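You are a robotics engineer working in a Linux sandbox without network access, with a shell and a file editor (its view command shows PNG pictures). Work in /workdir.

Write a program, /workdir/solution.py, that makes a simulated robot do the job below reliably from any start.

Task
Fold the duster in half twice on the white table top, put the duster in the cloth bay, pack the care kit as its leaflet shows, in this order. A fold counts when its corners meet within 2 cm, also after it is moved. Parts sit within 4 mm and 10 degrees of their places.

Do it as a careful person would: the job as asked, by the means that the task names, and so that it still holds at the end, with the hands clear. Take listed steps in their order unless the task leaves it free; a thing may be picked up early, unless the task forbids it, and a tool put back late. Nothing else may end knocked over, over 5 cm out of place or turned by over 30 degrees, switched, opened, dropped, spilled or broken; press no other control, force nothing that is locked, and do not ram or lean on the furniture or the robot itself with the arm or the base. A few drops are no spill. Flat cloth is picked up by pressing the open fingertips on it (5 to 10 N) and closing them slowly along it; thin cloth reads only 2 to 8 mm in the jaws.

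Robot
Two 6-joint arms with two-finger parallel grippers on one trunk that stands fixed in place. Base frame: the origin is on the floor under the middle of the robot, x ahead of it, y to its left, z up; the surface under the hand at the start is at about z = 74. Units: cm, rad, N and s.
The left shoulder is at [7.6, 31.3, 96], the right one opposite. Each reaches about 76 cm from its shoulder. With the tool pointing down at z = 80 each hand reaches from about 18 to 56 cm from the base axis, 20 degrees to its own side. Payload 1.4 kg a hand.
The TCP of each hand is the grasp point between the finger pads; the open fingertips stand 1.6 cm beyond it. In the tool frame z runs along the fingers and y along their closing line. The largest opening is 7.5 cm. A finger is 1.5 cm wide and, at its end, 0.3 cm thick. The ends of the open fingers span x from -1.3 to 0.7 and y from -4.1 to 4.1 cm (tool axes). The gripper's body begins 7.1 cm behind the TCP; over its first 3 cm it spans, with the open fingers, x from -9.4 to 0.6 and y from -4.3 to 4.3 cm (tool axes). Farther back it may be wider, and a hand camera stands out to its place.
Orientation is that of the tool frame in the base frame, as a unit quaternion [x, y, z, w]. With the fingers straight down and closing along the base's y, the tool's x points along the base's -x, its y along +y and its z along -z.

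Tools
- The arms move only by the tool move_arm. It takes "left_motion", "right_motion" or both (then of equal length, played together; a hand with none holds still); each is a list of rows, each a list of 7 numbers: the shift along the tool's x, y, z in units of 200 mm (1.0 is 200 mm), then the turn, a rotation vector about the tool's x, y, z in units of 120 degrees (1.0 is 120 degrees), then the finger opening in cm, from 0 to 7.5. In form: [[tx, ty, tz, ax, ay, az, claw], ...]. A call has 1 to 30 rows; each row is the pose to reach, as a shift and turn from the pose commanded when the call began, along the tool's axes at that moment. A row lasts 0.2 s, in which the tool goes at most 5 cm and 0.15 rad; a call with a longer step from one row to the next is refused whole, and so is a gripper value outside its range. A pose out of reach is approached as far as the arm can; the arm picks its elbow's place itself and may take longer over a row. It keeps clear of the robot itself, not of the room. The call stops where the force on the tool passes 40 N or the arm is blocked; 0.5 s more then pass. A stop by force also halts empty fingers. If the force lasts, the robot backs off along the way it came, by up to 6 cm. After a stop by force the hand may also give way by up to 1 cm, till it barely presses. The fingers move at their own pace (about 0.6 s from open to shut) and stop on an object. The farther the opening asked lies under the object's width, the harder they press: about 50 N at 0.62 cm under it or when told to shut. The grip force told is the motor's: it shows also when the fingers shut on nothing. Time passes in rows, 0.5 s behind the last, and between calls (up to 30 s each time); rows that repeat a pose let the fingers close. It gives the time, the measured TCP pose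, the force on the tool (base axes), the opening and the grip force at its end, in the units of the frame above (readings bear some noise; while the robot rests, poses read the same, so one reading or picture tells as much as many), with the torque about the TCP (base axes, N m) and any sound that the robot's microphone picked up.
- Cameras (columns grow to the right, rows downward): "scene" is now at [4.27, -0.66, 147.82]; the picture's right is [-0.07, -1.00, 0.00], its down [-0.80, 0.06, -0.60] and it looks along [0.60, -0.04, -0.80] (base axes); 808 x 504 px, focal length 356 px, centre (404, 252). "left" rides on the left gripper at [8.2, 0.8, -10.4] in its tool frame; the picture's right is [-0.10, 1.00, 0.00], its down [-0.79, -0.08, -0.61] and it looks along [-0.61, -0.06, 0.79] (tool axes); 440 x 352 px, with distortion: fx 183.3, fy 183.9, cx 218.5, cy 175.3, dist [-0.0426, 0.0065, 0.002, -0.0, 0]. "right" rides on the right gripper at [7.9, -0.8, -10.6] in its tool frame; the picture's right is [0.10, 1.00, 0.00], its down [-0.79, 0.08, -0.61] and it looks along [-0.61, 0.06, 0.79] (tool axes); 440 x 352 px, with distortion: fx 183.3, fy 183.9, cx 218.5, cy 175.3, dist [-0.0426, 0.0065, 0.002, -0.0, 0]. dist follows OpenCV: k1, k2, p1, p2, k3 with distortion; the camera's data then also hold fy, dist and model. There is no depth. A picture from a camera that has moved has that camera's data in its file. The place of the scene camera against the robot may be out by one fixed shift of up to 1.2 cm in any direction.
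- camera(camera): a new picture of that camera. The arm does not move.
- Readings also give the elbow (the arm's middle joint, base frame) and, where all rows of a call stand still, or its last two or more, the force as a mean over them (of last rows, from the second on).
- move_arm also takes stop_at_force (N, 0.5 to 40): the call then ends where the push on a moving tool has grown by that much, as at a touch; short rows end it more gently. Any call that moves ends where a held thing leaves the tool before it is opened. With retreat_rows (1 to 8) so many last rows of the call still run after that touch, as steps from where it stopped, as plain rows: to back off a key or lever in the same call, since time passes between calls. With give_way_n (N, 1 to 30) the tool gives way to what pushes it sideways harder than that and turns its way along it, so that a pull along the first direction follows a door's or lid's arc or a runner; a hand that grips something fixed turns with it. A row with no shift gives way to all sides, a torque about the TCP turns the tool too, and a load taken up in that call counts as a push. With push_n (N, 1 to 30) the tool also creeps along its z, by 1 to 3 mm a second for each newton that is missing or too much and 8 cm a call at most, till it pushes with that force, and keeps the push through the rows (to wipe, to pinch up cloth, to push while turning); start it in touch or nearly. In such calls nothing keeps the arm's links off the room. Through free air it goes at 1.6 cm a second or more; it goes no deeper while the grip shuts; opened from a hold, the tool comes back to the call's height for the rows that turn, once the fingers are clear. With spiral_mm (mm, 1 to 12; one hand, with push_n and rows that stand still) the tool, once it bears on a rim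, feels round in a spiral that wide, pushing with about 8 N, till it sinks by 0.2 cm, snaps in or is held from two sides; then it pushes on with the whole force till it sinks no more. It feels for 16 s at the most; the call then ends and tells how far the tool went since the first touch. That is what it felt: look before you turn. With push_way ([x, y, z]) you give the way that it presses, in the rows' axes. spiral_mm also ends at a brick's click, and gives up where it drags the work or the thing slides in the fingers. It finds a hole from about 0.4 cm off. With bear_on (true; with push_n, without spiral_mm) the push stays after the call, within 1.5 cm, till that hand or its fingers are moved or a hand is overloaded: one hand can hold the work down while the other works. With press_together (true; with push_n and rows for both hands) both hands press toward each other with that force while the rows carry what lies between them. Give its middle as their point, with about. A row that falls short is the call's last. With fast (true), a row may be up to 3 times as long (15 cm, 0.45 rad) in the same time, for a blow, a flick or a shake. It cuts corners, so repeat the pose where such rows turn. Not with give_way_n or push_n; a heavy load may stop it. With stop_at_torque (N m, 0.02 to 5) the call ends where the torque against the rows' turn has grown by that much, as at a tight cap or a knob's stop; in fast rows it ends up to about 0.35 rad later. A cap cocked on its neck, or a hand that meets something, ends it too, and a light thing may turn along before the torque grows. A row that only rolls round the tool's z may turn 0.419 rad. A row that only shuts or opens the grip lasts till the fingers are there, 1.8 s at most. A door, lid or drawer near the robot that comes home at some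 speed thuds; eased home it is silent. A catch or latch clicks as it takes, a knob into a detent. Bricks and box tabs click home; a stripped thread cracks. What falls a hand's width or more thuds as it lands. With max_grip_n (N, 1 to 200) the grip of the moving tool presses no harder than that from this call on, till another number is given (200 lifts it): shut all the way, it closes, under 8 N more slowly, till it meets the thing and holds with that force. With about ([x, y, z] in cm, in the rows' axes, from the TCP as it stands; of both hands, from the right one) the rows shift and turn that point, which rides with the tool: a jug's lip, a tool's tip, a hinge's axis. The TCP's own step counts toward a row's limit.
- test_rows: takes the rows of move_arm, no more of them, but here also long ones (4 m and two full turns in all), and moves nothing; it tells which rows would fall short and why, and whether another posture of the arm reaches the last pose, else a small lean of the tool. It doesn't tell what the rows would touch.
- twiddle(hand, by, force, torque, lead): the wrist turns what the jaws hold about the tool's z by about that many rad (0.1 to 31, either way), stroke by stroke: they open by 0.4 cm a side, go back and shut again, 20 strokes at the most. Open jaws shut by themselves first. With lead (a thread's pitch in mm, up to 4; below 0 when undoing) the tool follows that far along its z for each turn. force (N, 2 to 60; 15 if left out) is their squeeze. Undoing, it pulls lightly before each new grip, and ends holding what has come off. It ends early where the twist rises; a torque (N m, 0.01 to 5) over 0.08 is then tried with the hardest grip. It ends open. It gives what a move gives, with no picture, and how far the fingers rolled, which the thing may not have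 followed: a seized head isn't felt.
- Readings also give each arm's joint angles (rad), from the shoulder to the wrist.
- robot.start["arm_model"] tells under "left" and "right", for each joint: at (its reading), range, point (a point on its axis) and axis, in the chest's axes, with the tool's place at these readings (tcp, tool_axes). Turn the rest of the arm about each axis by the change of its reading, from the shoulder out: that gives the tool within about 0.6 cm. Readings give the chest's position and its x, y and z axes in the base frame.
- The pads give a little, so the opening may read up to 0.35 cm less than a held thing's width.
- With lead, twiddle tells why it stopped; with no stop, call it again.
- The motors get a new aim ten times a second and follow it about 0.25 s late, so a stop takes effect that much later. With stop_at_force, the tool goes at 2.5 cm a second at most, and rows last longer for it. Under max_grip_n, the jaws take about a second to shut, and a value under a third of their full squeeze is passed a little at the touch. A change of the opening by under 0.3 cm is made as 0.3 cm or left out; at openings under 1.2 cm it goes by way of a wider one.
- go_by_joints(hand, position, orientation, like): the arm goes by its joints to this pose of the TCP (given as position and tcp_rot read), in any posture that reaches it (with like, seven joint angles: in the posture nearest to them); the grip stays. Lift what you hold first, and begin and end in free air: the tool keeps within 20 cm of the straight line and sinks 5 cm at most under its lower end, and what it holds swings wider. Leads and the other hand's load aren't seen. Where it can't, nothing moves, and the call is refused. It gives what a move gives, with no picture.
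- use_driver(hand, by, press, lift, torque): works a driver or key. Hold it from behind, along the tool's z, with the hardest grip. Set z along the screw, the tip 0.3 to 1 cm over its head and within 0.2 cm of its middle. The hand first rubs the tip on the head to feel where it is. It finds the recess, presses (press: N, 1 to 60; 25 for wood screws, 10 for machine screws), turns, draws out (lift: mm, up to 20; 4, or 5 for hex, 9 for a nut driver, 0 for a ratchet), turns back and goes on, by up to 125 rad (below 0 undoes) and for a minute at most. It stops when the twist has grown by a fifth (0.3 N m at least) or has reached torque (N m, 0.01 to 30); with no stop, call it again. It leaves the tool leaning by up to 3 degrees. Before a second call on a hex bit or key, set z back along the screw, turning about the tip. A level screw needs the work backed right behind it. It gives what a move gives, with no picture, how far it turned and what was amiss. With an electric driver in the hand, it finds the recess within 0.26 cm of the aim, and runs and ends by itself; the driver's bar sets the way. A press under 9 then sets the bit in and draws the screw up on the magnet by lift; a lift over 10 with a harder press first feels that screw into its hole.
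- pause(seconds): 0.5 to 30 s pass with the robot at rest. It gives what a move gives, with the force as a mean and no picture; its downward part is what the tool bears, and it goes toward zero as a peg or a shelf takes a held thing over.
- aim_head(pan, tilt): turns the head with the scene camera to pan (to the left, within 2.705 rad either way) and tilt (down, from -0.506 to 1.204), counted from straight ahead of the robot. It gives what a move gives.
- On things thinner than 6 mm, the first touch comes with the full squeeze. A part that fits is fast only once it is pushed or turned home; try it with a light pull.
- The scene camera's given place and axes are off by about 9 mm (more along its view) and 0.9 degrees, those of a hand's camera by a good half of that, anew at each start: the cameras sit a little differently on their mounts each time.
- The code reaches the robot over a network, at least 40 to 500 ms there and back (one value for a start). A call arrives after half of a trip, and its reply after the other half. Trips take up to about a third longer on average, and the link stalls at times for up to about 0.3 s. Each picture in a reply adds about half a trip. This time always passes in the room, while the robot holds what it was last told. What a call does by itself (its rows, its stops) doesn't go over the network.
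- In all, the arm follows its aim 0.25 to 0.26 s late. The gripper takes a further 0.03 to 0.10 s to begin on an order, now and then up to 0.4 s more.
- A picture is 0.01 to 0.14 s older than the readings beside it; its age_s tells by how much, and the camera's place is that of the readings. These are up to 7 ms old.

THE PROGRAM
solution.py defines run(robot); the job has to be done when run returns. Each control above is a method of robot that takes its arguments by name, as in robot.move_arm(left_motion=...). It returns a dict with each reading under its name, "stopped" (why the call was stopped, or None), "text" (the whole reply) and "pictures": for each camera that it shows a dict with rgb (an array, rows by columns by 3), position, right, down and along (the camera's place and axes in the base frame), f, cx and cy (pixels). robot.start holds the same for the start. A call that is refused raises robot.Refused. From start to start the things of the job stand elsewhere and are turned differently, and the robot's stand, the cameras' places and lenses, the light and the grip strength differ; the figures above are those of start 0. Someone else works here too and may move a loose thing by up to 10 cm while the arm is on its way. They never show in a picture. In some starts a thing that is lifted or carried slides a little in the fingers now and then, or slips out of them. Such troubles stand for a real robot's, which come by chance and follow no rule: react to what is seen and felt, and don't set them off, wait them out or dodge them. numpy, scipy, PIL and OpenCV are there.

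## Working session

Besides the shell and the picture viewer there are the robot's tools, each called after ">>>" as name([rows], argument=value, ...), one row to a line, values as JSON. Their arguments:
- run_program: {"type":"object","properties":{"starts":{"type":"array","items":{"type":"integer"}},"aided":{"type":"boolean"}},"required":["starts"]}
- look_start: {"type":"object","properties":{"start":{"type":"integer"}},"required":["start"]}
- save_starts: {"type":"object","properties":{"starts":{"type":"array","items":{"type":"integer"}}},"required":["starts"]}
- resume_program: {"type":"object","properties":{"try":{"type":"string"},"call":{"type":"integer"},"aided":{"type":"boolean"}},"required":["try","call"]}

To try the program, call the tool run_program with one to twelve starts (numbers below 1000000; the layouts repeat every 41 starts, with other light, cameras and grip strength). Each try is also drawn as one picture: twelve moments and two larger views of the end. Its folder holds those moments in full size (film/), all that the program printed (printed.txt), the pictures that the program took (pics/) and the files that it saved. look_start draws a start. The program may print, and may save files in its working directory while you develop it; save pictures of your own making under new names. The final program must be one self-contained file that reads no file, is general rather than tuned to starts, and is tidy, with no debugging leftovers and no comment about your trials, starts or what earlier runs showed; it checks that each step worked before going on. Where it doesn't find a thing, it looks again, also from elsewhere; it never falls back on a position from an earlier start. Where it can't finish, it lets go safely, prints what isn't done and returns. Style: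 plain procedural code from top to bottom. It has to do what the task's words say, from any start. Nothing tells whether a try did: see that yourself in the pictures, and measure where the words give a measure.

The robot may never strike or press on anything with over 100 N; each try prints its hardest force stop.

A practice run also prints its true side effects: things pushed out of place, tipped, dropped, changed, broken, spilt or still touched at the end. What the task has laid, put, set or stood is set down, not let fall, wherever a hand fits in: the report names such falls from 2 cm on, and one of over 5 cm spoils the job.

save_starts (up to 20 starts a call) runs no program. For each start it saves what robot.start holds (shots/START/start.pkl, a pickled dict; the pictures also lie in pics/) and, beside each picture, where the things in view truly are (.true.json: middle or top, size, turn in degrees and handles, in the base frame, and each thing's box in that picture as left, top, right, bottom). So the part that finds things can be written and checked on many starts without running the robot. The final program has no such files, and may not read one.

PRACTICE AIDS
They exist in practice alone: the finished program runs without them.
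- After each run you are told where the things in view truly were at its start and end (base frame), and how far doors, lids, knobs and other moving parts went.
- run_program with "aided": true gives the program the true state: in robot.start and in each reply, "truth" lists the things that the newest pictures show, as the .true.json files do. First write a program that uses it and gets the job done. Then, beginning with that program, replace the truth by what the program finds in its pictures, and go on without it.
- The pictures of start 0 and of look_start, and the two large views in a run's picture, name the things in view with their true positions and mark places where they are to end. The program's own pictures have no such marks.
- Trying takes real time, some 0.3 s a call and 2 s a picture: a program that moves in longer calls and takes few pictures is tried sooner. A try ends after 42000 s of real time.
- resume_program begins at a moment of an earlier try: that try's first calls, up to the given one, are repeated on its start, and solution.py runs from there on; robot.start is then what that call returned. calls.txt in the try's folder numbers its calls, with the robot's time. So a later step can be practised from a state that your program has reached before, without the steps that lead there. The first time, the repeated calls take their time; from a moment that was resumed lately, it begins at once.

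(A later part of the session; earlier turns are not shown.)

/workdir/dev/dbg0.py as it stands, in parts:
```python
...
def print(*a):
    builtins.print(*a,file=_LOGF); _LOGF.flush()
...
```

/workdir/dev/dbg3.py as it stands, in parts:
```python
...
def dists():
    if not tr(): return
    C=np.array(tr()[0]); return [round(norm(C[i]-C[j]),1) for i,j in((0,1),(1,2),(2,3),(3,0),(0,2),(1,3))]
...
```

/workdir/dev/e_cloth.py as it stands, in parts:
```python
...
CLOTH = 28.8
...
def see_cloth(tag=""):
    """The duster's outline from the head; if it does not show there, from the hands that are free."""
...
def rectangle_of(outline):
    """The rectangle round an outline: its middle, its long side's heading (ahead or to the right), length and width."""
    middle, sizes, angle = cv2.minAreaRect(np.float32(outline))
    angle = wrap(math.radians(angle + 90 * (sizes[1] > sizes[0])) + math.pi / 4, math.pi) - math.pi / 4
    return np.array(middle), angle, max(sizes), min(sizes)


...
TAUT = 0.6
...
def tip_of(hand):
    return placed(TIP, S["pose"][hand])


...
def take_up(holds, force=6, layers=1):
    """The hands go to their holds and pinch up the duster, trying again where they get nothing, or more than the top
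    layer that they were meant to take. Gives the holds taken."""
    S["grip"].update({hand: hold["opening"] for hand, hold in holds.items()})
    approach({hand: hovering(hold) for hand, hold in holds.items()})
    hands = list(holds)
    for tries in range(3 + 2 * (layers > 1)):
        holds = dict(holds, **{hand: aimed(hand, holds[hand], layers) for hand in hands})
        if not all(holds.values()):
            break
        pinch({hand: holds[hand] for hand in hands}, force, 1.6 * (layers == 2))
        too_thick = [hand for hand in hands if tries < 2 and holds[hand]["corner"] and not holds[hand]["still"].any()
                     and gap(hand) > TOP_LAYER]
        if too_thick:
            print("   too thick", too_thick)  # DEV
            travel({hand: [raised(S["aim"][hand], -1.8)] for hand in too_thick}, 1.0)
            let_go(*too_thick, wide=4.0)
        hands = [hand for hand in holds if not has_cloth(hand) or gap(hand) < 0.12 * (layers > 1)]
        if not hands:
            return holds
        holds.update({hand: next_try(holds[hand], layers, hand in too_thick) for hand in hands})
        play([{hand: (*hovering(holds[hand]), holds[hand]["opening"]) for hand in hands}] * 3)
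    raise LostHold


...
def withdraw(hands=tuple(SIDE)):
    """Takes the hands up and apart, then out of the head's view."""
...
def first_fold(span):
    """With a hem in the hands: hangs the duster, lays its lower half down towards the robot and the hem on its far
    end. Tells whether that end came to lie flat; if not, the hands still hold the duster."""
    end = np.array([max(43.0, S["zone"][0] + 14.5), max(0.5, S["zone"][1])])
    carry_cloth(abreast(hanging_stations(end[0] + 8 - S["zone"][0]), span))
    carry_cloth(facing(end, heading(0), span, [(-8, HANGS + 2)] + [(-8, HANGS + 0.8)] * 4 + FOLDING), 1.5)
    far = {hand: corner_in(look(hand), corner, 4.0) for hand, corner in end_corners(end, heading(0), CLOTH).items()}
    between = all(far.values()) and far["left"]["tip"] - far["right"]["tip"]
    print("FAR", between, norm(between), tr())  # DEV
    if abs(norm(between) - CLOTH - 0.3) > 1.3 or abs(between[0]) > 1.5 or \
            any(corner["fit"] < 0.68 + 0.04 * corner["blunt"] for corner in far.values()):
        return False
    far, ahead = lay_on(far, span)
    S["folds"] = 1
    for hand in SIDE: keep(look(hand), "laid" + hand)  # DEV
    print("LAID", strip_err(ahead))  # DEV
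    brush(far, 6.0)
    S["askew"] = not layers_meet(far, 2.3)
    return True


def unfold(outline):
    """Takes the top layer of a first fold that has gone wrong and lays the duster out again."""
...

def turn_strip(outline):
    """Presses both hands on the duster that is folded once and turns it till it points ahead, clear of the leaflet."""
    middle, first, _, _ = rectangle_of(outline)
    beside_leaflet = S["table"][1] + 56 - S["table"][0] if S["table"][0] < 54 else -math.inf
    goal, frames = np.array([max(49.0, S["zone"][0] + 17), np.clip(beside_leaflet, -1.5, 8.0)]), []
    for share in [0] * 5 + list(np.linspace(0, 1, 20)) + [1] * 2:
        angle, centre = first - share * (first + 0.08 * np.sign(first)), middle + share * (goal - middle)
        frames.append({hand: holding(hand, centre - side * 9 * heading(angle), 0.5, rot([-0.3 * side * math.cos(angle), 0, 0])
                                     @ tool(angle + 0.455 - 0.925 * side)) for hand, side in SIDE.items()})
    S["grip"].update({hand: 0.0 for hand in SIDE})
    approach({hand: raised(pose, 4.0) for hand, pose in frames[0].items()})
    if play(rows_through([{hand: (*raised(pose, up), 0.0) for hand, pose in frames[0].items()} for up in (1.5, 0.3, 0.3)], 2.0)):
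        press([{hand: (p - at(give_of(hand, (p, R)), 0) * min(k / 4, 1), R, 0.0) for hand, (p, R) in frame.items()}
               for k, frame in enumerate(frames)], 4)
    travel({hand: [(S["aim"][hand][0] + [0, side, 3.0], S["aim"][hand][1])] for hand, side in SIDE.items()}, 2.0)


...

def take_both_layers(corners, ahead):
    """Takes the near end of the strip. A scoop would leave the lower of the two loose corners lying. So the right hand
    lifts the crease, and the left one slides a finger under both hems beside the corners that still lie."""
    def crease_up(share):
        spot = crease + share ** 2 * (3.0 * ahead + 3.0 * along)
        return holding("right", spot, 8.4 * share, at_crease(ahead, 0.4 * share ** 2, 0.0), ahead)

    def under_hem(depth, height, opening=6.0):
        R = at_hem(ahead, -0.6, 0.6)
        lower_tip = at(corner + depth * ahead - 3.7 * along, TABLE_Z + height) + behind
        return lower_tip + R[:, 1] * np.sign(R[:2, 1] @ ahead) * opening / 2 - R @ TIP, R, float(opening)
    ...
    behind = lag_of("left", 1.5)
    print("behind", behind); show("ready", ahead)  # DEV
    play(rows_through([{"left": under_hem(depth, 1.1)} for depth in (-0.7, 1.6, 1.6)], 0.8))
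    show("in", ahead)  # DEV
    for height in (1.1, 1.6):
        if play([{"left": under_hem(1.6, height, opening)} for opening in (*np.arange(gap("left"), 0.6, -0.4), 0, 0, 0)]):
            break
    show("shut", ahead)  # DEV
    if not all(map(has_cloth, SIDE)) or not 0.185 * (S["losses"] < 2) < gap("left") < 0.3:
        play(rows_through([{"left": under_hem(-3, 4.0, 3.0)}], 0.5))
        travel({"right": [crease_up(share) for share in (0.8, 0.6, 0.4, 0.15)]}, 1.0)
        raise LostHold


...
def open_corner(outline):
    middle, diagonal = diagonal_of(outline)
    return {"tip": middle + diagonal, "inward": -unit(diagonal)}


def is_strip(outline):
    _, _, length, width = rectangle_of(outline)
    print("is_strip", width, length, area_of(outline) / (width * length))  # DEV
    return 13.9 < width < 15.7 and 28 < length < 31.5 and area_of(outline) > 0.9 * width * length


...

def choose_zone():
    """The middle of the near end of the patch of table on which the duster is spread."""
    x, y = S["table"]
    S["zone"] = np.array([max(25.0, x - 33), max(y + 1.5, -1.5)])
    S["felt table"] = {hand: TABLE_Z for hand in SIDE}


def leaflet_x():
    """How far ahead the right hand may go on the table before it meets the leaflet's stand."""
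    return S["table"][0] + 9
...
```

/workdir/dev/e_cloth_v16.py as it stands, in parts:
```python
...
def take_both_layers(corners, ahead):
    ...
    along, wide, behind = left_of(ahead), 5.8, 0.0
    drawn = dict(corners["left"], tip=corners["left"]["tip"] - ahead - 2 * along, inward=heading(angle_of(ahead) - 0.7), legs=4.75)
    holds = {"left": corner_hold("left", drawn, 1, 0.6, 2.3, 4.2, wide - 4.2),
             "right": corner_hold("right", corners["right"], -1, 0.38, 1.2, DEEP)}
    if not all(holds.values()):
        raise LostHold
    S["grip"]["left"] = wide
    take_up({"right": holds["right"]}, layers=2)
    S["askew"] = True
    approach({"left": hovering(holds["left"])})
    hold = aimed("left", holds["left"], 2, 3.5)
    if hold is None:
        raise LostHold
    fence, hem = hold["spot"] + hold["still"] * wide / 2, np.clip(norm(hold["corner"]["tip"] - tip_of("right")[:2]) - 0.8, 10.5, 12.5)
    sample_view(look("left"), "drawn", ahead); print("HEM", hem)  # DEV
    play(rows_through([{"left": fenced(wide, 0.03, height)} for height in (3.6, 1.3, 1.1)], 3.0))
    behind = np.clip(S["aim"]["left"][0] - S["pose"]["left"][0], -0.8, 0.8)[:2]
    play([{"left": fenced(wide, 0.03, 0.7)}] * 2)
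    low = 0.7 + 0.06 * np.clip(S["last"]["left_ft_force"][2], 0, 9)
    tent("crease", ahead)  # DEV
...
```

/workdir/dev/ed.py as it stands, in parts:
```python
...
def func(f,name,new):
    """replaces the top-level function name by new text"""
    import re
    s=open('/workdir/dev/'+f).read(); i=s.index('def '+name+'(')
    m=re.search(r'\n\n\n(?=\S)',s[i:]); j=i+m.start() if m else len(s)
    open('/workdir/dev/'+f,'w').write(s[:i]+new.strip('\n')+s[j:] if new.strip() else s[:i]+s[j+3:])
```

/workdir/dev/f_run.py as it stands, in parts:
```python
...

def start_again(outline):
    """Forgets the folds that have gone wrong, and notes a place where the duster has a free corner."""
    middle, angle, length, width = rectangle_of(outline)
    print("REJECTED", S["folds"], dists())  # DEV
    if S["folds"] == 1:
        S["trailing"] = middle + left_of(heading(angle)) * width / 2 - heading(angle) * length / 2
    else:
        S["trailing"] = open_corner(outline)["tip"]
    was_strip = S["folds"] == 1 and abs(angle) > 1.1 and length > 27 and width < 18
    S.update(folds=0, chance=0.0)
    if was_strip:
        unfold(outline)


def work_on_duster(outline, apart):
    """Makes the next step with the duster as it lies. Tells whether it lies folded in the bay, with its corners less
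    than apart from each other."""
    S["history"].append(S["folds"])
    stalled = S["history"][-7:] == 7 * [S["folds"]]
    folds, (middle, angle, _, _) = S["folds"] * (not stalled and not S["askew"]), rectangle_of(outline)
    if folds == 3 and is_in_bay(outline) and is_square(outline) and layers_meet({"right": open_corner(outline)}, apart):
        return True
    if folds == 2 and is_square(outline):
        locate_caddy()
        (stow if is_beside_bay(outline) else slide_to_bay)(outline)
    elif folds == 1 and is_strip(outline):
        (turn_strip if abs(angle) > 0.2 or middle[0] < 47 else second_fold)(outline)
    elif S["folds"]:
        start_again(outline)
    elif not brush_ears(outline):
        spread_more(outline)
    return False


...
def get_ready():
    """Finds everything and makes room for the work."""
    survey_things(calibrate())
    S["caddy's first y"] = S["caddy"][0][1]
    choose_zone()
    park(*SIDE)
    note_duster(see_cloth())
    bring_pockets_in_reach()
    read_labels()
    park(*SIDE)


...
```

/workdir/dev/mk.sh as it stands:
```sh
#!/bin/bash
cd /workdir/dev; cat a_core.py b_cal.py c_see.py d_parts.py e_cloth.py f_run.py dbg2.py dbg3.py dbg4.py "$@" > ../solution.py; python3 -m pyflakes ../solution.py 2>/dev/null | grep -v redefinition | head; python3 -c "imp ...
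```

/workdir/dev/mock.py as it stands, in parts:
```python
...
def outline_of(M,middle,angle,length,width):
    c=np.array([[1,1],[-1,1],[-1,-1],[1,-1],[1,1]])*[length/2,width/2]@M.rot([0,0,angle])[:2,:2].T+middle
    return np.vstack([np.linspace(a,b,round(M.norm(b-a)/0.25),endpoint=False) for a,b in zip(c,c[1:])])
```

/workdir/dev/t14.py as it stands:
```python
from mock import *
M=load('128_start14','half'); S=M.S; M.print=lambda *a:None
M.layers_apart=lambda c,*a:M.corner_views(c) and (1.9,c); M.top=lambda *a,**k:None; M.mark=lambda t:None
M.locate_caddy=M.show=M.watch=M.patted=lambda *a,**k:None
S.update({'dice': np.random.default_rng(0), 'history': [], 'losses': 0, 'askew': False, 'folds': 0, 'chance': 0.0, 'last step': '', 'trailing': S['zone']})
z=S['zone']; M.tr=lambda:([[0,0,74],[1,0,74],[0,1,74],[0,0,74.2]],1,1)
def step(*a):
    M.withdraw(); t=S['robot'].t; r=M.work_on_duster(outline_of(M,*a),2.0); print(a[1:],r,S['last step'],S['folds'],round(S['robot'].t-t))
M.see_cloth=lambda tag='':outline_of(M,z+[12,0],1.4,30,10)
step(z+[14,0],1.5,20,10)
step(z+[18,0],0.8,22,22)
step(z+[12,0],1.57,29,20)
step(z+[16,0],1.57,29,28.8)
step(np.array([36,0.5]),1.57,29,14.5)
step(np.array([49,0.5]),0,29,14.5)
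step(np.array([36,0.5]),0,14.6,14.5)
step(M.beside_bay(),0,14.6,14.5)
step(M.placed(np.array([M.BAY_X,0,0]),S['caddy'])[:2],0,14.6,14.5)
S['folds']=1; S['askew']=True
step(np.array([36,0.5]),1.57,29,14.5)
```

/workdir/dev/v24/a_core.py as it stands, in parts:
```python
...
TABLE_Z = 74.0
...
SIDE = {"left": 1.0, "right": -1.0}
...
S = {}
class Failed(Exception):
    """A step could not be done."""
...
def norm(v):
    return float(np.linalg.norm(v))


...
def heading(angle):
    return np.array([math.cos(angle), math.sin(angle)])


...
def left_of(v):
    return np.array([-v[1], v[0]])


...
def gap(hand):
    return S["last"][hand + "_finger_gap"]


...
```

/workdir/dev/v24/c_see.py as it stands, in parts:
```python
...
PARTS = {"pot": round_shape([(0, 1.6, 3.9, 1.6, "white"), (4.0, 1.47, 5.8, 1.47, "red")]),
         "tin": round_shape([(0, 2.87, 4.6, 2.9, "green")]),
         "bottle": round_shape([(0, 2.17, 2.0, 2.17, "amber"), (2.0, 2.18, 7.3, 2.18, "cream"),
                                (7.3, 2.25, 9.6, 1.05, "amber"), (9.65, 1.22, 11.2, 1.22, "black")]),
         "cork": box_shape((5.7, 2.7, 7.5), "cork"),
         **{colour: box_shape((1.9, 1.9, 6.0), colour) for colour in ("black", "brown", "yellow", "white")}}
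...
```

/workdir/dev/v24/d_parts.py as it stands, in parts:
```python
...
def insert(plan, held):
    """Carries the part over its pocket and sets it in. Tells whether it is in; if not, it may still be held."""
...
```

View /tmp/m.png

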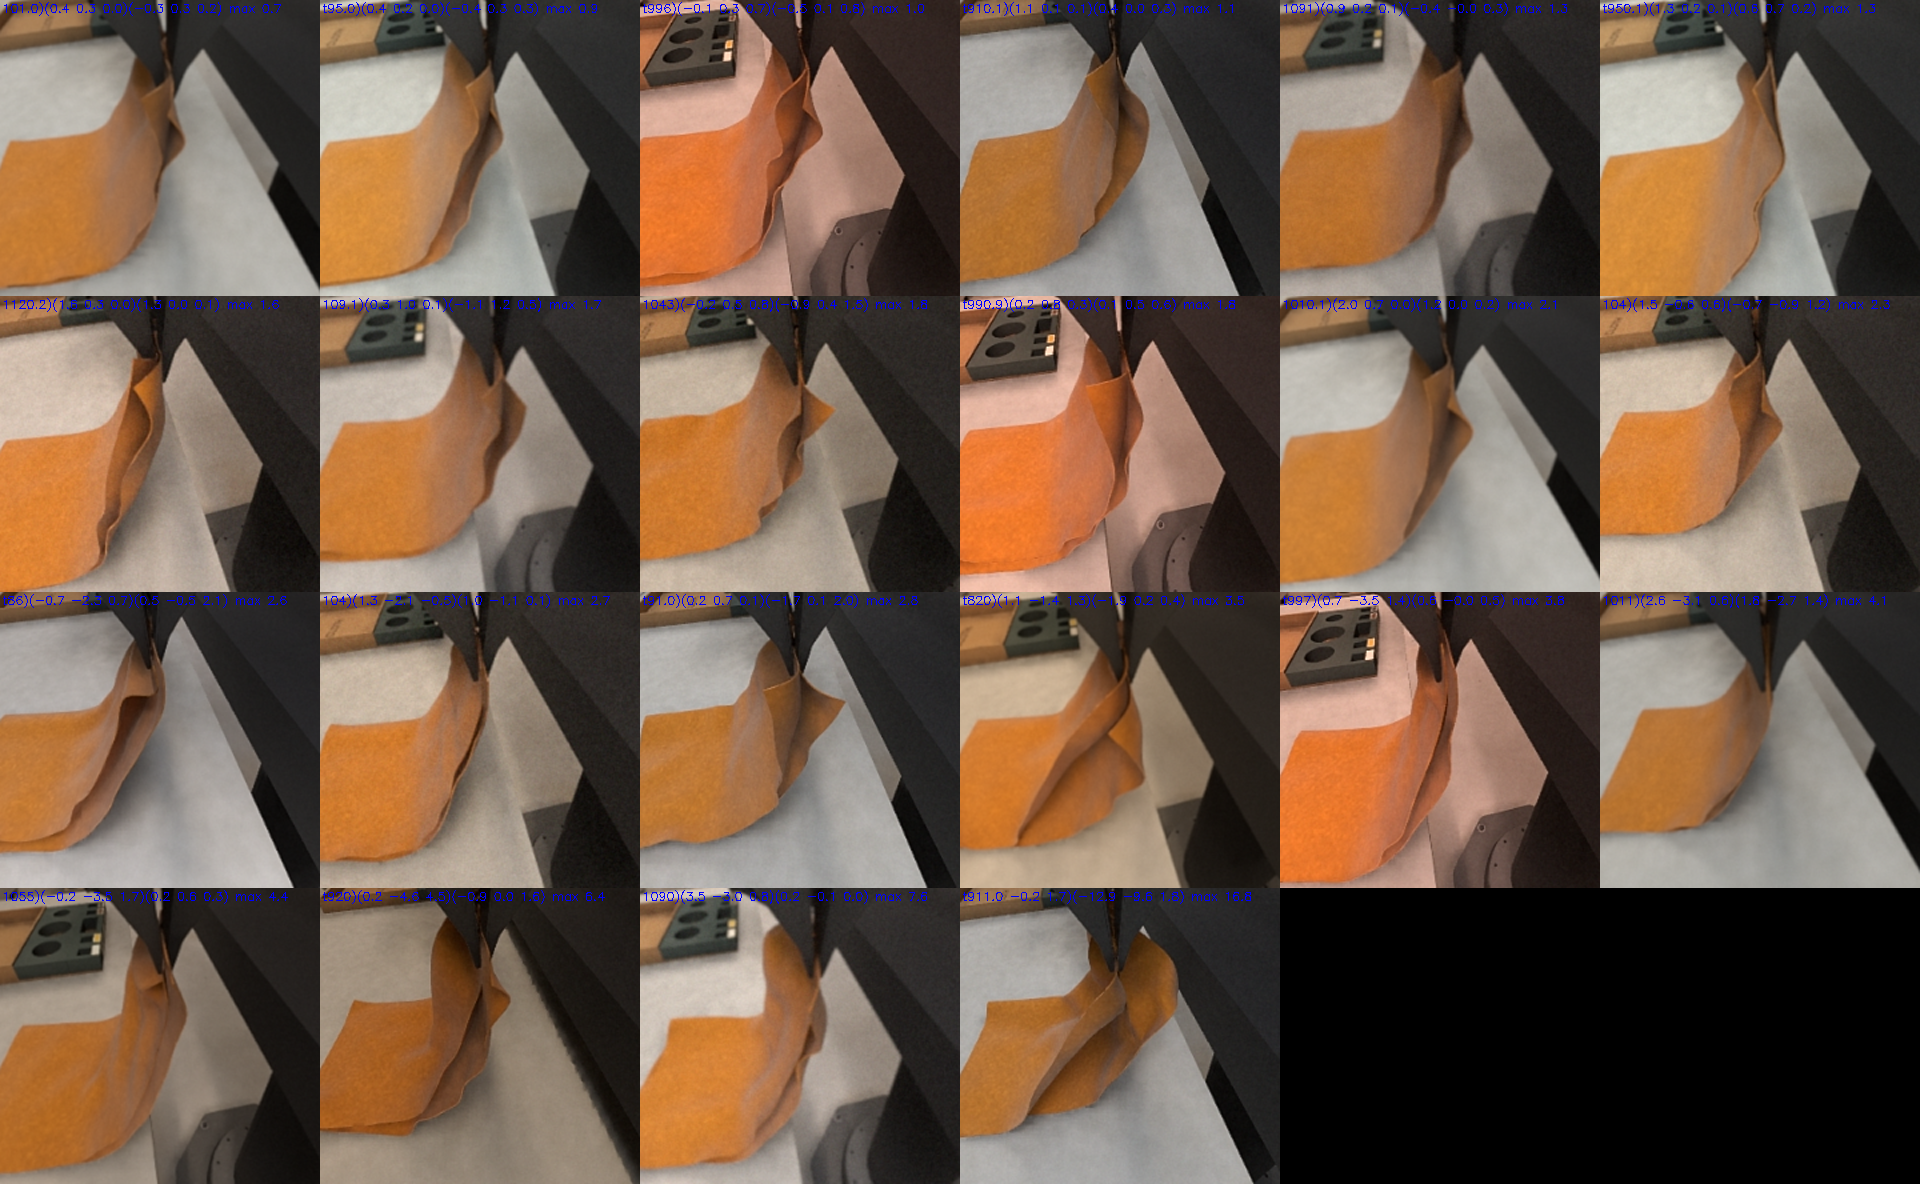

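```bash
cd /workdir/dev && cat > t46.py <<'EOF'
import sys,glob,re,numpy as np
R=[]
f3=lambda v:'%4.1f %4.1f %3.1f'%tuple(v)
for d in sorted(sum((glob.glob('/workdir/runs/'+g) for g in sys.argv[1:]),[])):
    cur={}
    for l in open(d+'/log.txt').read().splitlines():
        if ' START ' in l:
            v=[np.array(list(map(float,x.split()))) for x in re.findall(r'\((.*?)\)',l)]; cur={'s':v[1]-v[2],'n':0} if v else {}
        if ' pinch right' in l and cur: cur['n']+=1
        m=re.search(r'SHOW (\w+) top/bot (\[\[.*?\]\]) L \[(.*?)\] K \[(.*?)\]',l)
        if m: cur[m[1]]=(eval(m[2]),list(map(float,m[3].split())),list(map(float,m[4].split())))
        if 'RELEASED' in l and 'shut' in cur and 's' in cur:
            v=[np.array(list(map(float,x.split()))) for x in re.findall(r'\((.*?)\)',l)]
            R.append((float(l.split()[-1]),'%s n%d st %s | rdy %s / %s | in %s | shut %s / %s | L %s K %s | L3-L4 %s'%(d[-3:],cur['n'],f3(cur['s']*[1,-1,1]),f3(cur['ready'][0][0]),f3(cur['ready'][0][1]),f3(cur['in'][0][0]),f3(cur['shut'][0][0]),f3(cur['shut'][0][1]),f3(cur['shut'][1]),f3(cur['shut'][2]),f3((v[1]-v[2])*[1,-1,1]))))
for r in sorted(R): print('%4.1f'%r[0],r[1])
EOF
python3 t46.py '213*' '205*'
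```

```text
 0.7 101 n1 st -0.3 -0.2 0.3 | rdy  0.8 -0.0 1.4 /  0.9  0.6 1.2 | in  1.0 -0.1 1.3 | shut  3.4 -0.0 4.2 /  3.3  0.3 2.6 | L  3.6  4.5 2.4 K  5.7  8.5 8.7 | L3-L4  0.7 -0.0 -0.2
 0.9 t95 n1 st  0.2 -0.5 0.2 | rdy  1.1 -0.6 1.0 /  0.6  0.2 1.0 | in  1.1 -0.7 1.0 | shut  2.1 -0.3 3.3 /  2.5  0.1 2.4 | L  3.5  4.1 2.2 K  6.5  8.1 9.0 | L3-L4  0.8  0.1 -0.3
 1.0 t63 n1 st -0.6 -0.0 0.2 | rdy  0.7  1.4 2.0 /  0.5  0.2 1.2 | in  1.5  2.1 3.9 | shut  2.5  1.0 4.1 /  2.4  0.1 2.9 | L  3.2  4.8 2.1 K  5.4  8.2 8.8 | L3-L4  0.9  0.5 -0.1
 1.0 t99 n1 st  0.3 -0.5 0.3 | rdy  0.9 -0.1 0.8 /  0.7  0.3 0.9 | in  0.9 -0.1 0.7 | shut  3.2 -0.3 3.7 /  3.4  0.1 3.0 | L  3.6  4.5 2.4 K  6.0  8.3 8.8 | L3-L4  0.4 -0.2 -0.1
 1.1 t91 n1 st  0.8 -0.0 1.2 | rdy  1.2 -1.3 2.1 /  0.4 -1.3 1.5 | in  2.1 -1.2 3.0 | shut  2.9 -1.1 3.8 /  2.1 -1.1 2.9 | L  3.2  3.4 2.0 K  5.2  7.8 9.0 | L3-L4  0.7 -0.1 -0.2
 1.2 t53 n1 st  0.0 -0.1 0.5 | rdy  1.1 -0.2 1.1 /  1.0 -0.2 1.0 | in  1.0 -0.4 0.9 | shut  2.4  0.2 3.0 /  3.0  0.3 2.5 | L  3.6  4.5 2.2 K  5.9  7.3 9.3 | L3-L4  0.6 -0.5 -0.2
 1.3 109 n1 st -0.6 -0.1 0.7 | rdy  0.5 -0.8 1.4 /  0.8 -0.3 0.8 | in  0.5 -0.9 1.1 | shut  2.8 -0.6 4.3 /  3.3 -0.4 3.0 | L  3.5  4.0 2.5 K  6.0  7.8 8.9 | L3-L4  1.3 -0.2 -0.2
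 1.3 t59 n1 st -0.2 -0.5 0.7 | rdy  0.3 -0.1 1.0 /  0.4  0.4 0.4 | in  0.5 -0.5 1.1 | shut  2.1  0.0 3.5 /  1.6  0.8 2.3 | L  3.2  5.0 2.3 K  5.3  8.1 8.7 | L3-L4  0.6 -0.1 -0.9
 1.3 t95 n1 st -0.2 -0.0 0.9 | rdy  0.2  0.6 1.3 /  0.1  0.4 0.4 | in  0.4  0.4 1.2 | shut  2.2  0.0 3.6 /  1.9 -0.1 3.0 | L  3.4  4.9 2.1 K  5.8  8.5 8.9 | L3-L4  0.7  0.5 -0.1
 1.4 t63 n1 st -0.3 -0.1 0.7 | rdy  0.8 -0.5 1.3 /  0.6  0.4 0.5 | in  0.8 -0.5 1.3 | shut  3.2 -0.1 3.2 /  1.2  1.1 1.4 | L  3.3  5.1 2.3 K  5.6  8.0 8.9 | L3-L4  0.8  0.1 -0.2
 1.6 112 n1 st -0.3  0.1 0.2 | rdy  0.8  1.4 1.7 /  1.2  1.3 1.4 | in  1.2  2.6 2.5 | shut  2.7  2.0 4.2 /  2.6  1.8 2.3 | L  3.7  6.0 2.3 K  6.6  8.4 8.9 | L3-L4  0.3 -0.3 -0.1
 1.6 t61 n1 st  0.6 -0.0 0.2 | rdy  1.1  1.1 1.3 /  0.3  0.2 1.2 | in  1.3  1.2 1.2 | shut  1.8  0.8 3.1 /  1.5  0.3 3.2 | L  3.1  4.6 2.2 K  6.8  8.3 9.1 | L3-L4  0.4  0.6 0.0
 1.7 109 n1 st -0.2 -0.3 0.6 | rdy  0.8 -0.8 1.4 /  0.8 -0.2 0.4 | in  0.9 -0.9 1.4 | shut  3.3 -0.4 4.0 /  1.8  0.7 2.1 | L  3.5  4.6 2.4 K  6.2  7.8 8.9 | L3-L4  1.4  0.2 -0.4
 1.8 104 n1 st  0.9 -0.8 0.8 | rdy  1.9 -0.5 0.3 /  1.0 -0.3 0.1 | in  1.9 -0.6 0.3 | shut  2.2 -0.3 2.1 /  1.3  1.8 1.8 | L  3.3  4.0 2.2 K  5.8  7.4 8.7 | L3-L4  0.7 -0.1 -0.7
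 1.8 t50 n1 st  0.7 -0.3 0.0 | rdy  1.6 -0.2 0.6 /  0.9  0.6 0.1 | in  1.6 -0.2 0.3 | shut  2.3  0.6 2.7 /  1.3  1.4 2.1 | L  3.4  4.8 2.3 K  6.1  8.4 8.8 | L3-L4  0.2 -0.2 -0.7
 1.8 t99 n1 st  0.3 -0.3 0.5 | rdy  0.9  0.2 0.6 /  0.6  0.9 0.1 | in  1.1 -0.0 0.7 | shut  3.6  0.9 3.7 /  3.3  0.9 3.1 | L  3.5  5.4 2.6 K  5.7  8.6 9.1 | L3-L4  0.1 -0.3 -0.3
 1.9 t53 n1 st  0.9 -1.4 0.0 | rdy  1.9 -0.4 0.4 /  0.5  0.7 0.2 | in  1.9 -0.1 1.0 | shut  2.5  0.7 2.5 /  1.2  2.5 2.4 | L  3.7  5.1 2.5 K  6.5  7.1 9.0 | L3-L4  0.1 -0.0 -0.5
 2.1 101 n1 st -0.7 -0.2 0.3 | rdy  0.2  0.3 1.6 /  0.9  0.6 1.2 | in  1.0 -0.1 2.0 | shut  3.2  1.0 4.8 /  2.7  1.0 2.5 | L  3.4  4.9 2.3 K  5.8  8.7 9.0 | L3-L4  0.8 -0.7 -0.2
 2.1 t60 n2 st  0.3 -0.0 0.1 | rdy  0.9  0.9 1.9 /  0.0 -0.6 1.6 | in  1.2  0.7 2.6 | shut  2.1  0.4 3.5 /  1.4 -0.5 2.7 | L  3.1  3.3 2.3 K  6.0  7.9 9.1 | L3-L4 -0.9  1.7 -0.2
 2.2 t50 n1 st -0.3 -0.0 0.4 | rdy -0.4  1.4 2.9 /  0.0  1.1 1.0 | in -0.4  1.4 2.9 | shut  0.6  2.4 4.6 /  1.3  1.3 3.1 | L  2.7  5.3 2.1 K  5.5  8.9 8.9 | L3-L4  1.8  1.3 -0.5
 2.3 104 n2 st -1.2 -0.4 0.2 | rdy  0.2 -1.8 1.4 /  1.3 -1.4 1.1 | in  0.4 -1.9 1.3 | shut  2.7 -1.4 4.3 /  2.6 -0.9 1.7 | L  2.7  2.7 2.1 K  5.6  7.1 8.8 | L3-L4  2.2 -0.3 -0.6
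 2.4 t66 n1 st  1.8  0.9 1.3 | rdy  3.2  0.0 1.9 /  1.1 -0.7 0.1 | in  3.2  0.0 1.9 | shut  4.3  0.8 2.9 /  1.1  1.6 1.9 | L  3.0  3.8 2.2 K  5.7  7.7 8.3 | L3-L4  0.6  0.9 -2.1
 2.6 t70 n1 st -0.3 -0.9 0.6 | rdy  0.5 -0.2 1.1 /  0.9  0.5 0.1 | in  0.7 -0.3 0.6 | shut  2.5 -0.1 3.5 /  2.3  0.8 1.7 | L  3.4  4.3 2.1 K  5.8  8.2 9.5 | L3-L4  1.6  0.3 -0.5
 2.6 t86 n1 st  1.2  0.4 0.9 | rdy  1.5  1.7 1.5 / -0.2 -0.2 0.4 | in  1.6  1.8 1.9 | shut  1.0  1.9 2.2 /  0.5  0.1 2.2 | L  1.6  4.5 1.7 K  5.7  7.9 8.5 | L3-L4 -1.2  1.8 -1.4
 2.7 104 n1 st  0.6  0.6 1.3 | rdy  1.6  1.3 2.8 / -0.0  0.2 0.7 | in  2.0  1.6 3.1 | shut  1.7  1.5 3.2 /  0.3  1.3 2.1 | L  2.5  4.7 2.0 K  5.6  8.3 8.8 | L3-L4  0.3  1.0 -0.6
 2.8 t91 n1 st  0.5 -1.6 1.0 | rdy  0.7  0.1 1.3 /  0.4  1.1 0.1 | in  0.7  0.2 1.3 | shut  2.1  0.7 3.1 / -0.2  2.9 1.1 | L  2.9  5.5 2.1 K  5.2  8.7 8.6 | L3-L4  1.9 -0.6 -1.9
 3.5 t82 n1 st -0.2  0.1 0.1 | rdy -0.3  0.8 1.5 /  1.0 -0.5 1.8 | in  0.9  2.9 2.3 | shut  0.7  2.8 3.6 /  1.7  0.3 1.6 | L  2.3  4.5 1.3 K  5.6  7.5 9.1 | L3-L4  3.0  1.6 0.9
 3.8 t99 n1 st -0.2 -0.0 0.5 | rdy  1.0  1.0 3.2 /  0.5 -0.5 0.7 | in  2.0  1.9 3.3 | shut  1.8  2.3 4.0 /  1.9 -0.1 3.1 | L  3.2  4.6 2.0 K  6.1  8.1 9.1 | L3-L4  0.1  3.5 0.9
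 4.1 101 n5 st -0.4  0.2 0.4 | rdy -0.2 -0.4 3.9 / -0.8  0.1 3.4 | in  0.4 -1.2 4.6 | shut -0.6  0.7 4.7 / -0.7  1.0 4.4 | L  1.4  2.3 1.8 K  5.3  6.2 9.3 | L3-L4  0.8  0.4 -0.8
 4.2 t48 n1 st -0.4  0.4 1.0 | rdy  1.1  1.0 1.2 /  0.3 -0.1 0.3 | in  2.2  1.5 2.5 | shut  2.0  2.2 2.7 /  0.3  1.4 1.9 | L  2.7  4.3 2.0 K  5.4  8.1 9.0 | L3-L4 -2.6  0.3 -0.2
 4.4 105 n1 st  0.2 -0.3 0.5 | rdy  1.6  2.0 2.1 /  0.8  0.0 0.9 | in  3.6  1.2 2.6 | shut  3.5  2.8 2.4 /  2.4 -0.3 2.4 | L  3.7  4.4 2.2 K  6.3  8.1 8.9 | L3-L4 -0.4  4.1 1.4
 6.4 t92 n4 st -0.9 -0.1 0.1 | rdy -0.0  2.7 3.4 /  1.3 -1.3 1.3 | in  1.1  3.9 4.2 | shut  1.6  3.9 5.0 /  2.8 -0.4 2.3 | L  3.7  3.5 2.1 K  5.7  6.3 9.0 | L3-L4  1.1  4.6 2.9
 6.6 t69 n1 st -0.1  0.2 1.3 | rdy  0.6 -1.0 1.2 /  0.7 -0.1 0.1 | in  1.3 -1.8 2.1 | shut  2.5 -1.1 4.1 /  3.2  3.3 0.1 | L  3.5  3.5 2.2 K  5.8  7.9 9.0 | L3-L4  4.6 -3.3 -3.2
 7.6 109 n3 st -0.6  0.2 -0.1 | rdy -0.5 -0.0 3.3 /  0.9 -3.2 0.6 | in  0.6  0.6 3.0 | shut  0.7  0.6 4.8 /  2.7 -2.8 1.9 | L  2.6  1.5 1.9 K  5.0  5.2 9.1 | L3-L4  3.3  2.9 0.8
14.5 t61 n1 st  0.9  0.5 1.6 | rdy  2.9  3.3 0.9 /  0.6 -0.8 0.1 | in  3.3  3.4 0.9 | shut  4.8  3.1 0.2 /  0.9 -0.4 1.8 | L  2.9  3.9 1.9 K  6.9  7.6 8.9 | L3-L4 -10.4  9.3 0.5
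16.8 t91 n2 st  0.5 -2.3 0.0 | rdy  0.3  2.7 0.0 /  0.5  5.1 0.0 | in  3.4  2.6 0.9 | shut  3.0  3.1 2.3 / -0.4  6.0 0.3 | L  3.8  3.9 1.2 K  6.4  8.2 8.9 | L3-L4 11.9 -9.4 -0.1
```

```bash
cd /workdir/runs && grep -h "SHOW shut" 213*/log.txt 205*/log.txt | sed -E 's/.*top\/bot (.*) L .* F [-0-9.]+ ([0-9.]+) ([0-9.]+) far.*/\2 \3 \1/' | sort -n | cut -c1-80
```

```text
0.0 0.23 [[9.5, 2.0, 5.6], [0.9, 1.9, 3.2]]
0.09 0.24 [[-0.6, 2.5, 4.7], [0.7, 6.5, 1.5]]
0.16 0.12 [[4.8, 3.1, 0.2], [0.9, -0.4, 1.8]]
0.16 0.18 [[4.3, 5.4, 2.2], [2.1, -0.1, 2.7]]
0.16 0.21 [[9.1, 4.3, 4.3], [2.6, 1.5, 4.0]]
0.2 0.16 [[3.0, 3.1, 2.3], [-0.4, 6.0, 0.3]]
0.2 0.17 [[1.6, 3.9, 5.0], [2.8, -0.4, 2.3]]
0.2 0.2 [[1.8, 0.8, 3.1], [1.5, 0.3, 3.2]]
0.2 0.2 [[1.8, 2.3, 4.0], [1.9, -0.1, 3.1]]
0.2 0.2 [[2.1, 0.7, 3.1], [-0.2, 2.9, 1.1]]
0.2 0.2 [[2.5, -1.1, 4.1], [3.2, 3.3, 0.1]]
0.2 0.2 [[2.7, 2.0, 4.2], [2.6, 1.8, 2.3]]
0.2 0.2 [[3.5, 2.8, 2.4], [2.4, -0.3, 2.4]]
0.2 0.23 [[2.0, 2.2, 2.7], [0.3, 1.4, 1.9]]
0.2 0.23 [[2.5, 0.7, 2.5], [1.2, 2.5, 2.4]]
0.2 0.23 [[2.9, -1.1, 3.8], [2.1, -1.1, 2.9]]
0.2 0.23 [[3.3, -0.4, 4.0], [1.8, 0.7, 2.1]]
0.21 0.18 [[2.3, 0.6, 2.7], [1.3, 1.4, 2.1]]
0.21 0.19 [[-0.6, 0.7, 4.7], [-0.7, 1.0, 4.4]]
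0.21 0.19 [[3.4, -0.0, 4.2], [3.3, 0.3, 2.6]]
0.21 0.21 [[0.6, 2.4, 4.6], [1.3, 1.3, 3.1]]
0.21 0.21 [[1.0, 1.9, 2.2], [0.5, 0.1, 2.2]]
0.21 0.21 [[2.1, 0.4, 3.5], [1.4, -0.5, 2.7]]
0.21 0.21 [[3.2, 1.0, 4.8], [2.7, 1.0, 2.5]]
0.21 0.21 [[4.3, 0.8, 2.9], [1.1, 1.6, 1.9]]
0.21 0.23 [[2.5, -0.1, 3.5], [2.3, 0.8, 1.7]]
0.22 0.16 [[2.2, 0.0, 3.6], [1.9, -0.1, 3.0]]
0.22 0.19 [[2.1, 0.0, 3.5], [1.6, 0.8, 2.3]]
0.22 0.2 [[2.5, 1.0, 4.1], [2.4, 0.1, 2.9]]
0.22 0.2 [[3.6, 0.9, 3.7], [3.3, 0.9, 3.1]]
0.22 0.22 [[2.1, -0.3, 3.3], [2.5, 0.1, 2.4]]
0.22 0.22 [[3.2, -0.1, 3.2], [1.2, 1.1, 1.4]]
0.22 0.22 [[3.2, -0.3, 3.7], [3.4, 0.1, 3.0]]
0.23 0.2 [[0.7, 0.6, 4.8], [2.7, -2.8, 1.9]]
0.23 0.2 [[1.7, 1.5, 3.2], [0.3, 1.3, 2.1]]
0.23 0.2 [[2.7, -1.4, 4.3], [2.6, -0.9, 1.7]]
0.23 0.2 [[2.8, -0.6, 4.3], [3.3, -0.4, 3.0]]
0.23 0.23 [[2.2, -0.3, 2.1], [1.3, 1.8, 1.8]]
0.23 0.23 [[2.4, 0.2, 3.0], [3.0, 0.3, 2.5]]
0.24 0.18 [[0.7, 2.8, 3.6], [1.7, 0.3, 1.6]]
```

```bash
cd /workdir/dev && cat > /tmp/e.py <<'EOF'
import sys; sys.path.insert(0,'/workdir/dev'); from ed import *
f='e_cloth.py'
sub(f,'''    for tries in range(3 + 2 * (layers > 1)):''','''    for tries in range({1: 3, 2: 2, 4: 5}[layers]):''')
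sub(f,'''not 0.185 * (S["losses"] < 2) < gap("left") < 0.3''','''not 0.185 < gap("left") < 0.3''')
sub(f,'''    take_both_layers(corners, ahead)
    S["askew"], span = True, norm(tip_of("left") - tip_of("right")) + TAUT
''','''    S["askew"] = True
    take_both_layers(corners, ahead)
    span = norm(tip_of("left") - tip_of("right")) + TAUT
''')
sub(f,'''def turn_strip(outline):
    """Presses both hands on the duster that is folded once and turns it till it points ahead, clear of the leaflet."""
    middle, first, _, _ = rectangle_of(outline)
    beside_leaflet = S["table"][1] + 56 - S["table"][0] if S["table"][0] < 54 else -math.inf
    goal, frames = np.array([max(49.0, S["zone"][0] + 17), np.clip(beside_leaflet, -1.5, 8.0)]), []
    for share in [0] * 5 + list(np.linspace(0, 1, 20)) + [1] * 2:
        angle, centre = first - share * (first + 0.08 * np.sign(first)), middle + share * (goal - middle)
''','''def turn_strip(outline, goal, last):
    """Presses both hands on the duster that is folded once and slides it to goal, turning it to this heading."""
    (middle, first, _, _), frames = rectangle_of(outline), []
    for share in [0] * 5 + list(np.linspace(0, 1, 20)) + [1] * 2:
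        angle, centre = first + share * (last - first + 0.08 * np.sign(last - first)), middle + share * (goal - middle)
''')
sub(f,'''    end = np.array([max(43.0, S["zone"][0] + 14.5), max(0.5, S["zone"][1])])
''','''    end = S["first fold's end"]
''')
func(f,'choose_zone','''def choose_zone():
    """The middle of the near end of the patch of table on which the duster is spread, and the places of the folds,
    clear of the leaflet."""
    x, y = S["table"]
    S["zone"] = np.array([max(25.0, x - 33), max(y + 1.5, -1.5)])
    S["first fold's end"] = np.maximum(S["zone"] + [14.5, 0], [43.0, 0.5])
    S["strip's place"] = np.array([max(49.0, S["zone"][0] + 17), np.clip(y + 56 - x, -1.5, 8.0) if x < 54 else -1.5])
    S["felt table"] = {hand: TABLE_Z for hand in SIDE}
''')
f='f_run.py'
func(f,'start_again','''def start_again(outline):
    """Forgets the folds that have gone wrong and notes where the duster has a free corner. A strip is unfolded."""
    middle, angle, length, width = rectangle_of(outline)
    print("REJECTED", S["folds"], dists())  # DEV
    folds = S["folds"]
    S.update(folds=0, chance=0.0)
    if folds > 1:
        S["trailing"] = open_corner(outline)["tip"]
        return
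    S["trailing"] = middle + left_of(heading(angle)) * width / 2 - heading(angle) * length / 2
    if length > 26 and width < 19:
        if abs(angle) < 1.1:
            turn_strip(outline, S["first fold's end"] - [CLOTH / 4, 0], -math.pi / 2)
            withdraw()
            outline = see_cloth("back")
        unfold(outline)
''')
sub(f,'''    elif folds == 1 and is_strip(outline):
        (turn_strip if abs(angle) > 0.2 or middle[0] < 47 else second_fold)(outline)
''','''    elif folds == 1 and is_strip(outline):
        if abs(angle) > 0.2 or middle[0] < 47:
            turn_strip(outline, S["strip's place"], 0.0)
        else:
            second_fold(outline)
''')
EOF
python3 /tmp/e.py; cat > l4.py <<'EOF'

_er, _sf = each_round, second_fold
def second_fold(outline):
    if S.get('once'): return _sf(outline)
    S['once'] = S['askew'] = True

def each_round(outline):
    if S['last']['time'] > 900: S['packed'] = list(PARTS); raise Failed('time')
    _er(outline)

def mark(tag): pass
EOF
./mk.sh l2.py; sed -i "s/'last step': '', /'last step': '', 'ears': {}, /; s/^z=S\['zone'\]/M.choose_zone(); z=S['zone']/" t14.py; cat >> t14.py <<'EOF'
S['folds']=1; S['askew']=True; M.see_cloth=lambda tag='':outline_of(M,np.array([36,.5]),1.57,29,14.5)
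step(np.array([49,0.5]),0,29,14.5)
step(z+[16,0],1.57,29.6,29.6)
EOF
python3 t14.py; python3 undefined.py 1 | head -1; grep -n "see_cloth" build.py; ./mk.sh l2.py l4.py
```

```text
(1.5, 20, 10) False by_point 0 57
(0.8, 22, 22) False by_corner 0 28
(1.57, 29, 20) False by_edge 0 28
(1.57, 29, 28.8) False brush 0 21
(1.57, 29, 14.5) False by_edge 0 28
(0, 29, 14.5) False by_point 0 56
(0, 14.6, 14.5) False by_point 0 57
(0, 14.6, 14.5) False by_point 0 63
undefined set()
5:s=re.sub(r'see_cloth\((tag=)?"\w*"\)','see_cloth()',s)
Traceback (most recent call last):
  File "/workdir/dev/t14.py", line 18, in <module>
    step(M.placed(np.array([M.BAY_X,0,0]),S['caddy'])[:2],0,14.6,14.5)
    ~~~~^^^^^^^^^^^^^^^^^^^^^^^^^^^^^^^^^^^^^^^^^^^^^^^^^^^^^^^^^^^^^^
  File "/workdir/dev/t14.py", line 8, in step
    M.withdraw(); t=S['robot'].t; r=M.work_on_duster(outline_of(M,*a),2.0); print(a[1:],r,S['last step'],S['folds'],round(S['robot'].t-t))
                                    ~~~~~~~~~~~~~~~~^^^^^^^^^^^^^^^^^^^^^^
  File "/workdir/solution.py", line 2756, in work_on_duster
    spread_more(outline)
    ~~~~~~~~~~~^^^^^^^^^
  File "/workdir/solution.py", line 2266, in spread_more
    if step(outline, *arguments):
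       ~~~~^^^^^^^^^^^^^^^^^^^^^
  File "/workdir/solution.py", line 2186, in by_point
    take_up({hand: hold})
    ~~~~~~~^^^^^^^^^^^^^^
  File "/workdir/solution.py", line 1999, in take_up
    raise LostHold
sol.LostHold
```

```bash
cd /workdir/dev; wc -l a_core.py b_cal.py c_see.py d_parts.py e_cloth.py f_run.py l2.py l4.py; cat t14.py; cat l4.py
```

```text
   407 a_core.py
   155 b_cal.py
   304 c_see.py
   726 d_parts.py
  1118 e_cloth.py
   120 f_run.py
    26 l2.py
    11 l4.py
  2867 total
from mock import *
M=load('128_start14','half'); S=M.S; M.print=lambda *a:None
M.layers_apart=lambda c,*a:M.corner_views(c) and (1.9,c); M.top=lambda *a,**k:None; M.mark=lambda t:None
M.locate_caddy=M.show=M.watch=M.patted=lambda *a,**k:None
S.update({'dice': np.random.default_rng(0), 'history': [], 'losses': 0, 'askew': False, 'folds': 0, 'chance': 0.0, 'last step': '', 'ears': {}, 'trailing': S['zone']})
M.choose_zone(); z=S['zone']; M.tr=lambda:([[0,0,74],[1,0,74],[0,1,74],[0,0,74.2]],1,1)
def step(*a):
    M.withdraw(); t=S['robot'].t; r=M.work_on_duster(outline_of(M,*a),2.0); print(a[1:],r,S['last step'],S['folds'],round(S['robot'].t-t))
M.see_cloth=lambda tag='':outline_of(M,z+[12,0],1.4,30,10)
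step(z+[14,0],1.5,20,10)
step(z+[18,0],0.8,22,22)
step(z+[12,0],1.57,29,20)
step(z+[16,0],1.57,29,28.8)
step(np.array([36,0.5]),1.57,29,14.5)
step(np.array([49,0.5]),0,29,14.5)
step(np.array([36,0.5]),0,14.6,14.5)
step(M.beside_bay(),0,14.6,14.5)
step(M.placed(np.array([M.BAY_X,0,0]),S['caddy'])[:2],0,14.6,14.5)
S['folds']=1; S['askew']=True
step(np.array([36,0.5]),1.57,29,14.5)
S['folds']=1; S['askew']=True; M.see_cloth=lambda tag='':outline_of(M,np.array([36,.5]),1.57,29,14.5)
step(np.array([49,0.5]),0,29,14.5)
step(z+[16,0],1.57,29.6,29.6)

_er, _sf = each_round, second_fold
def second_fold(outline):
    if S.get('once'): return _sf(outline)
    S['once'] = S['askew'] = True

def each_round(outline):
    if S['last']['time'] > 900: S['packed'] = list(PARTS); raise Failed('time')
    _er(outline)

def mark(tag): pass
```

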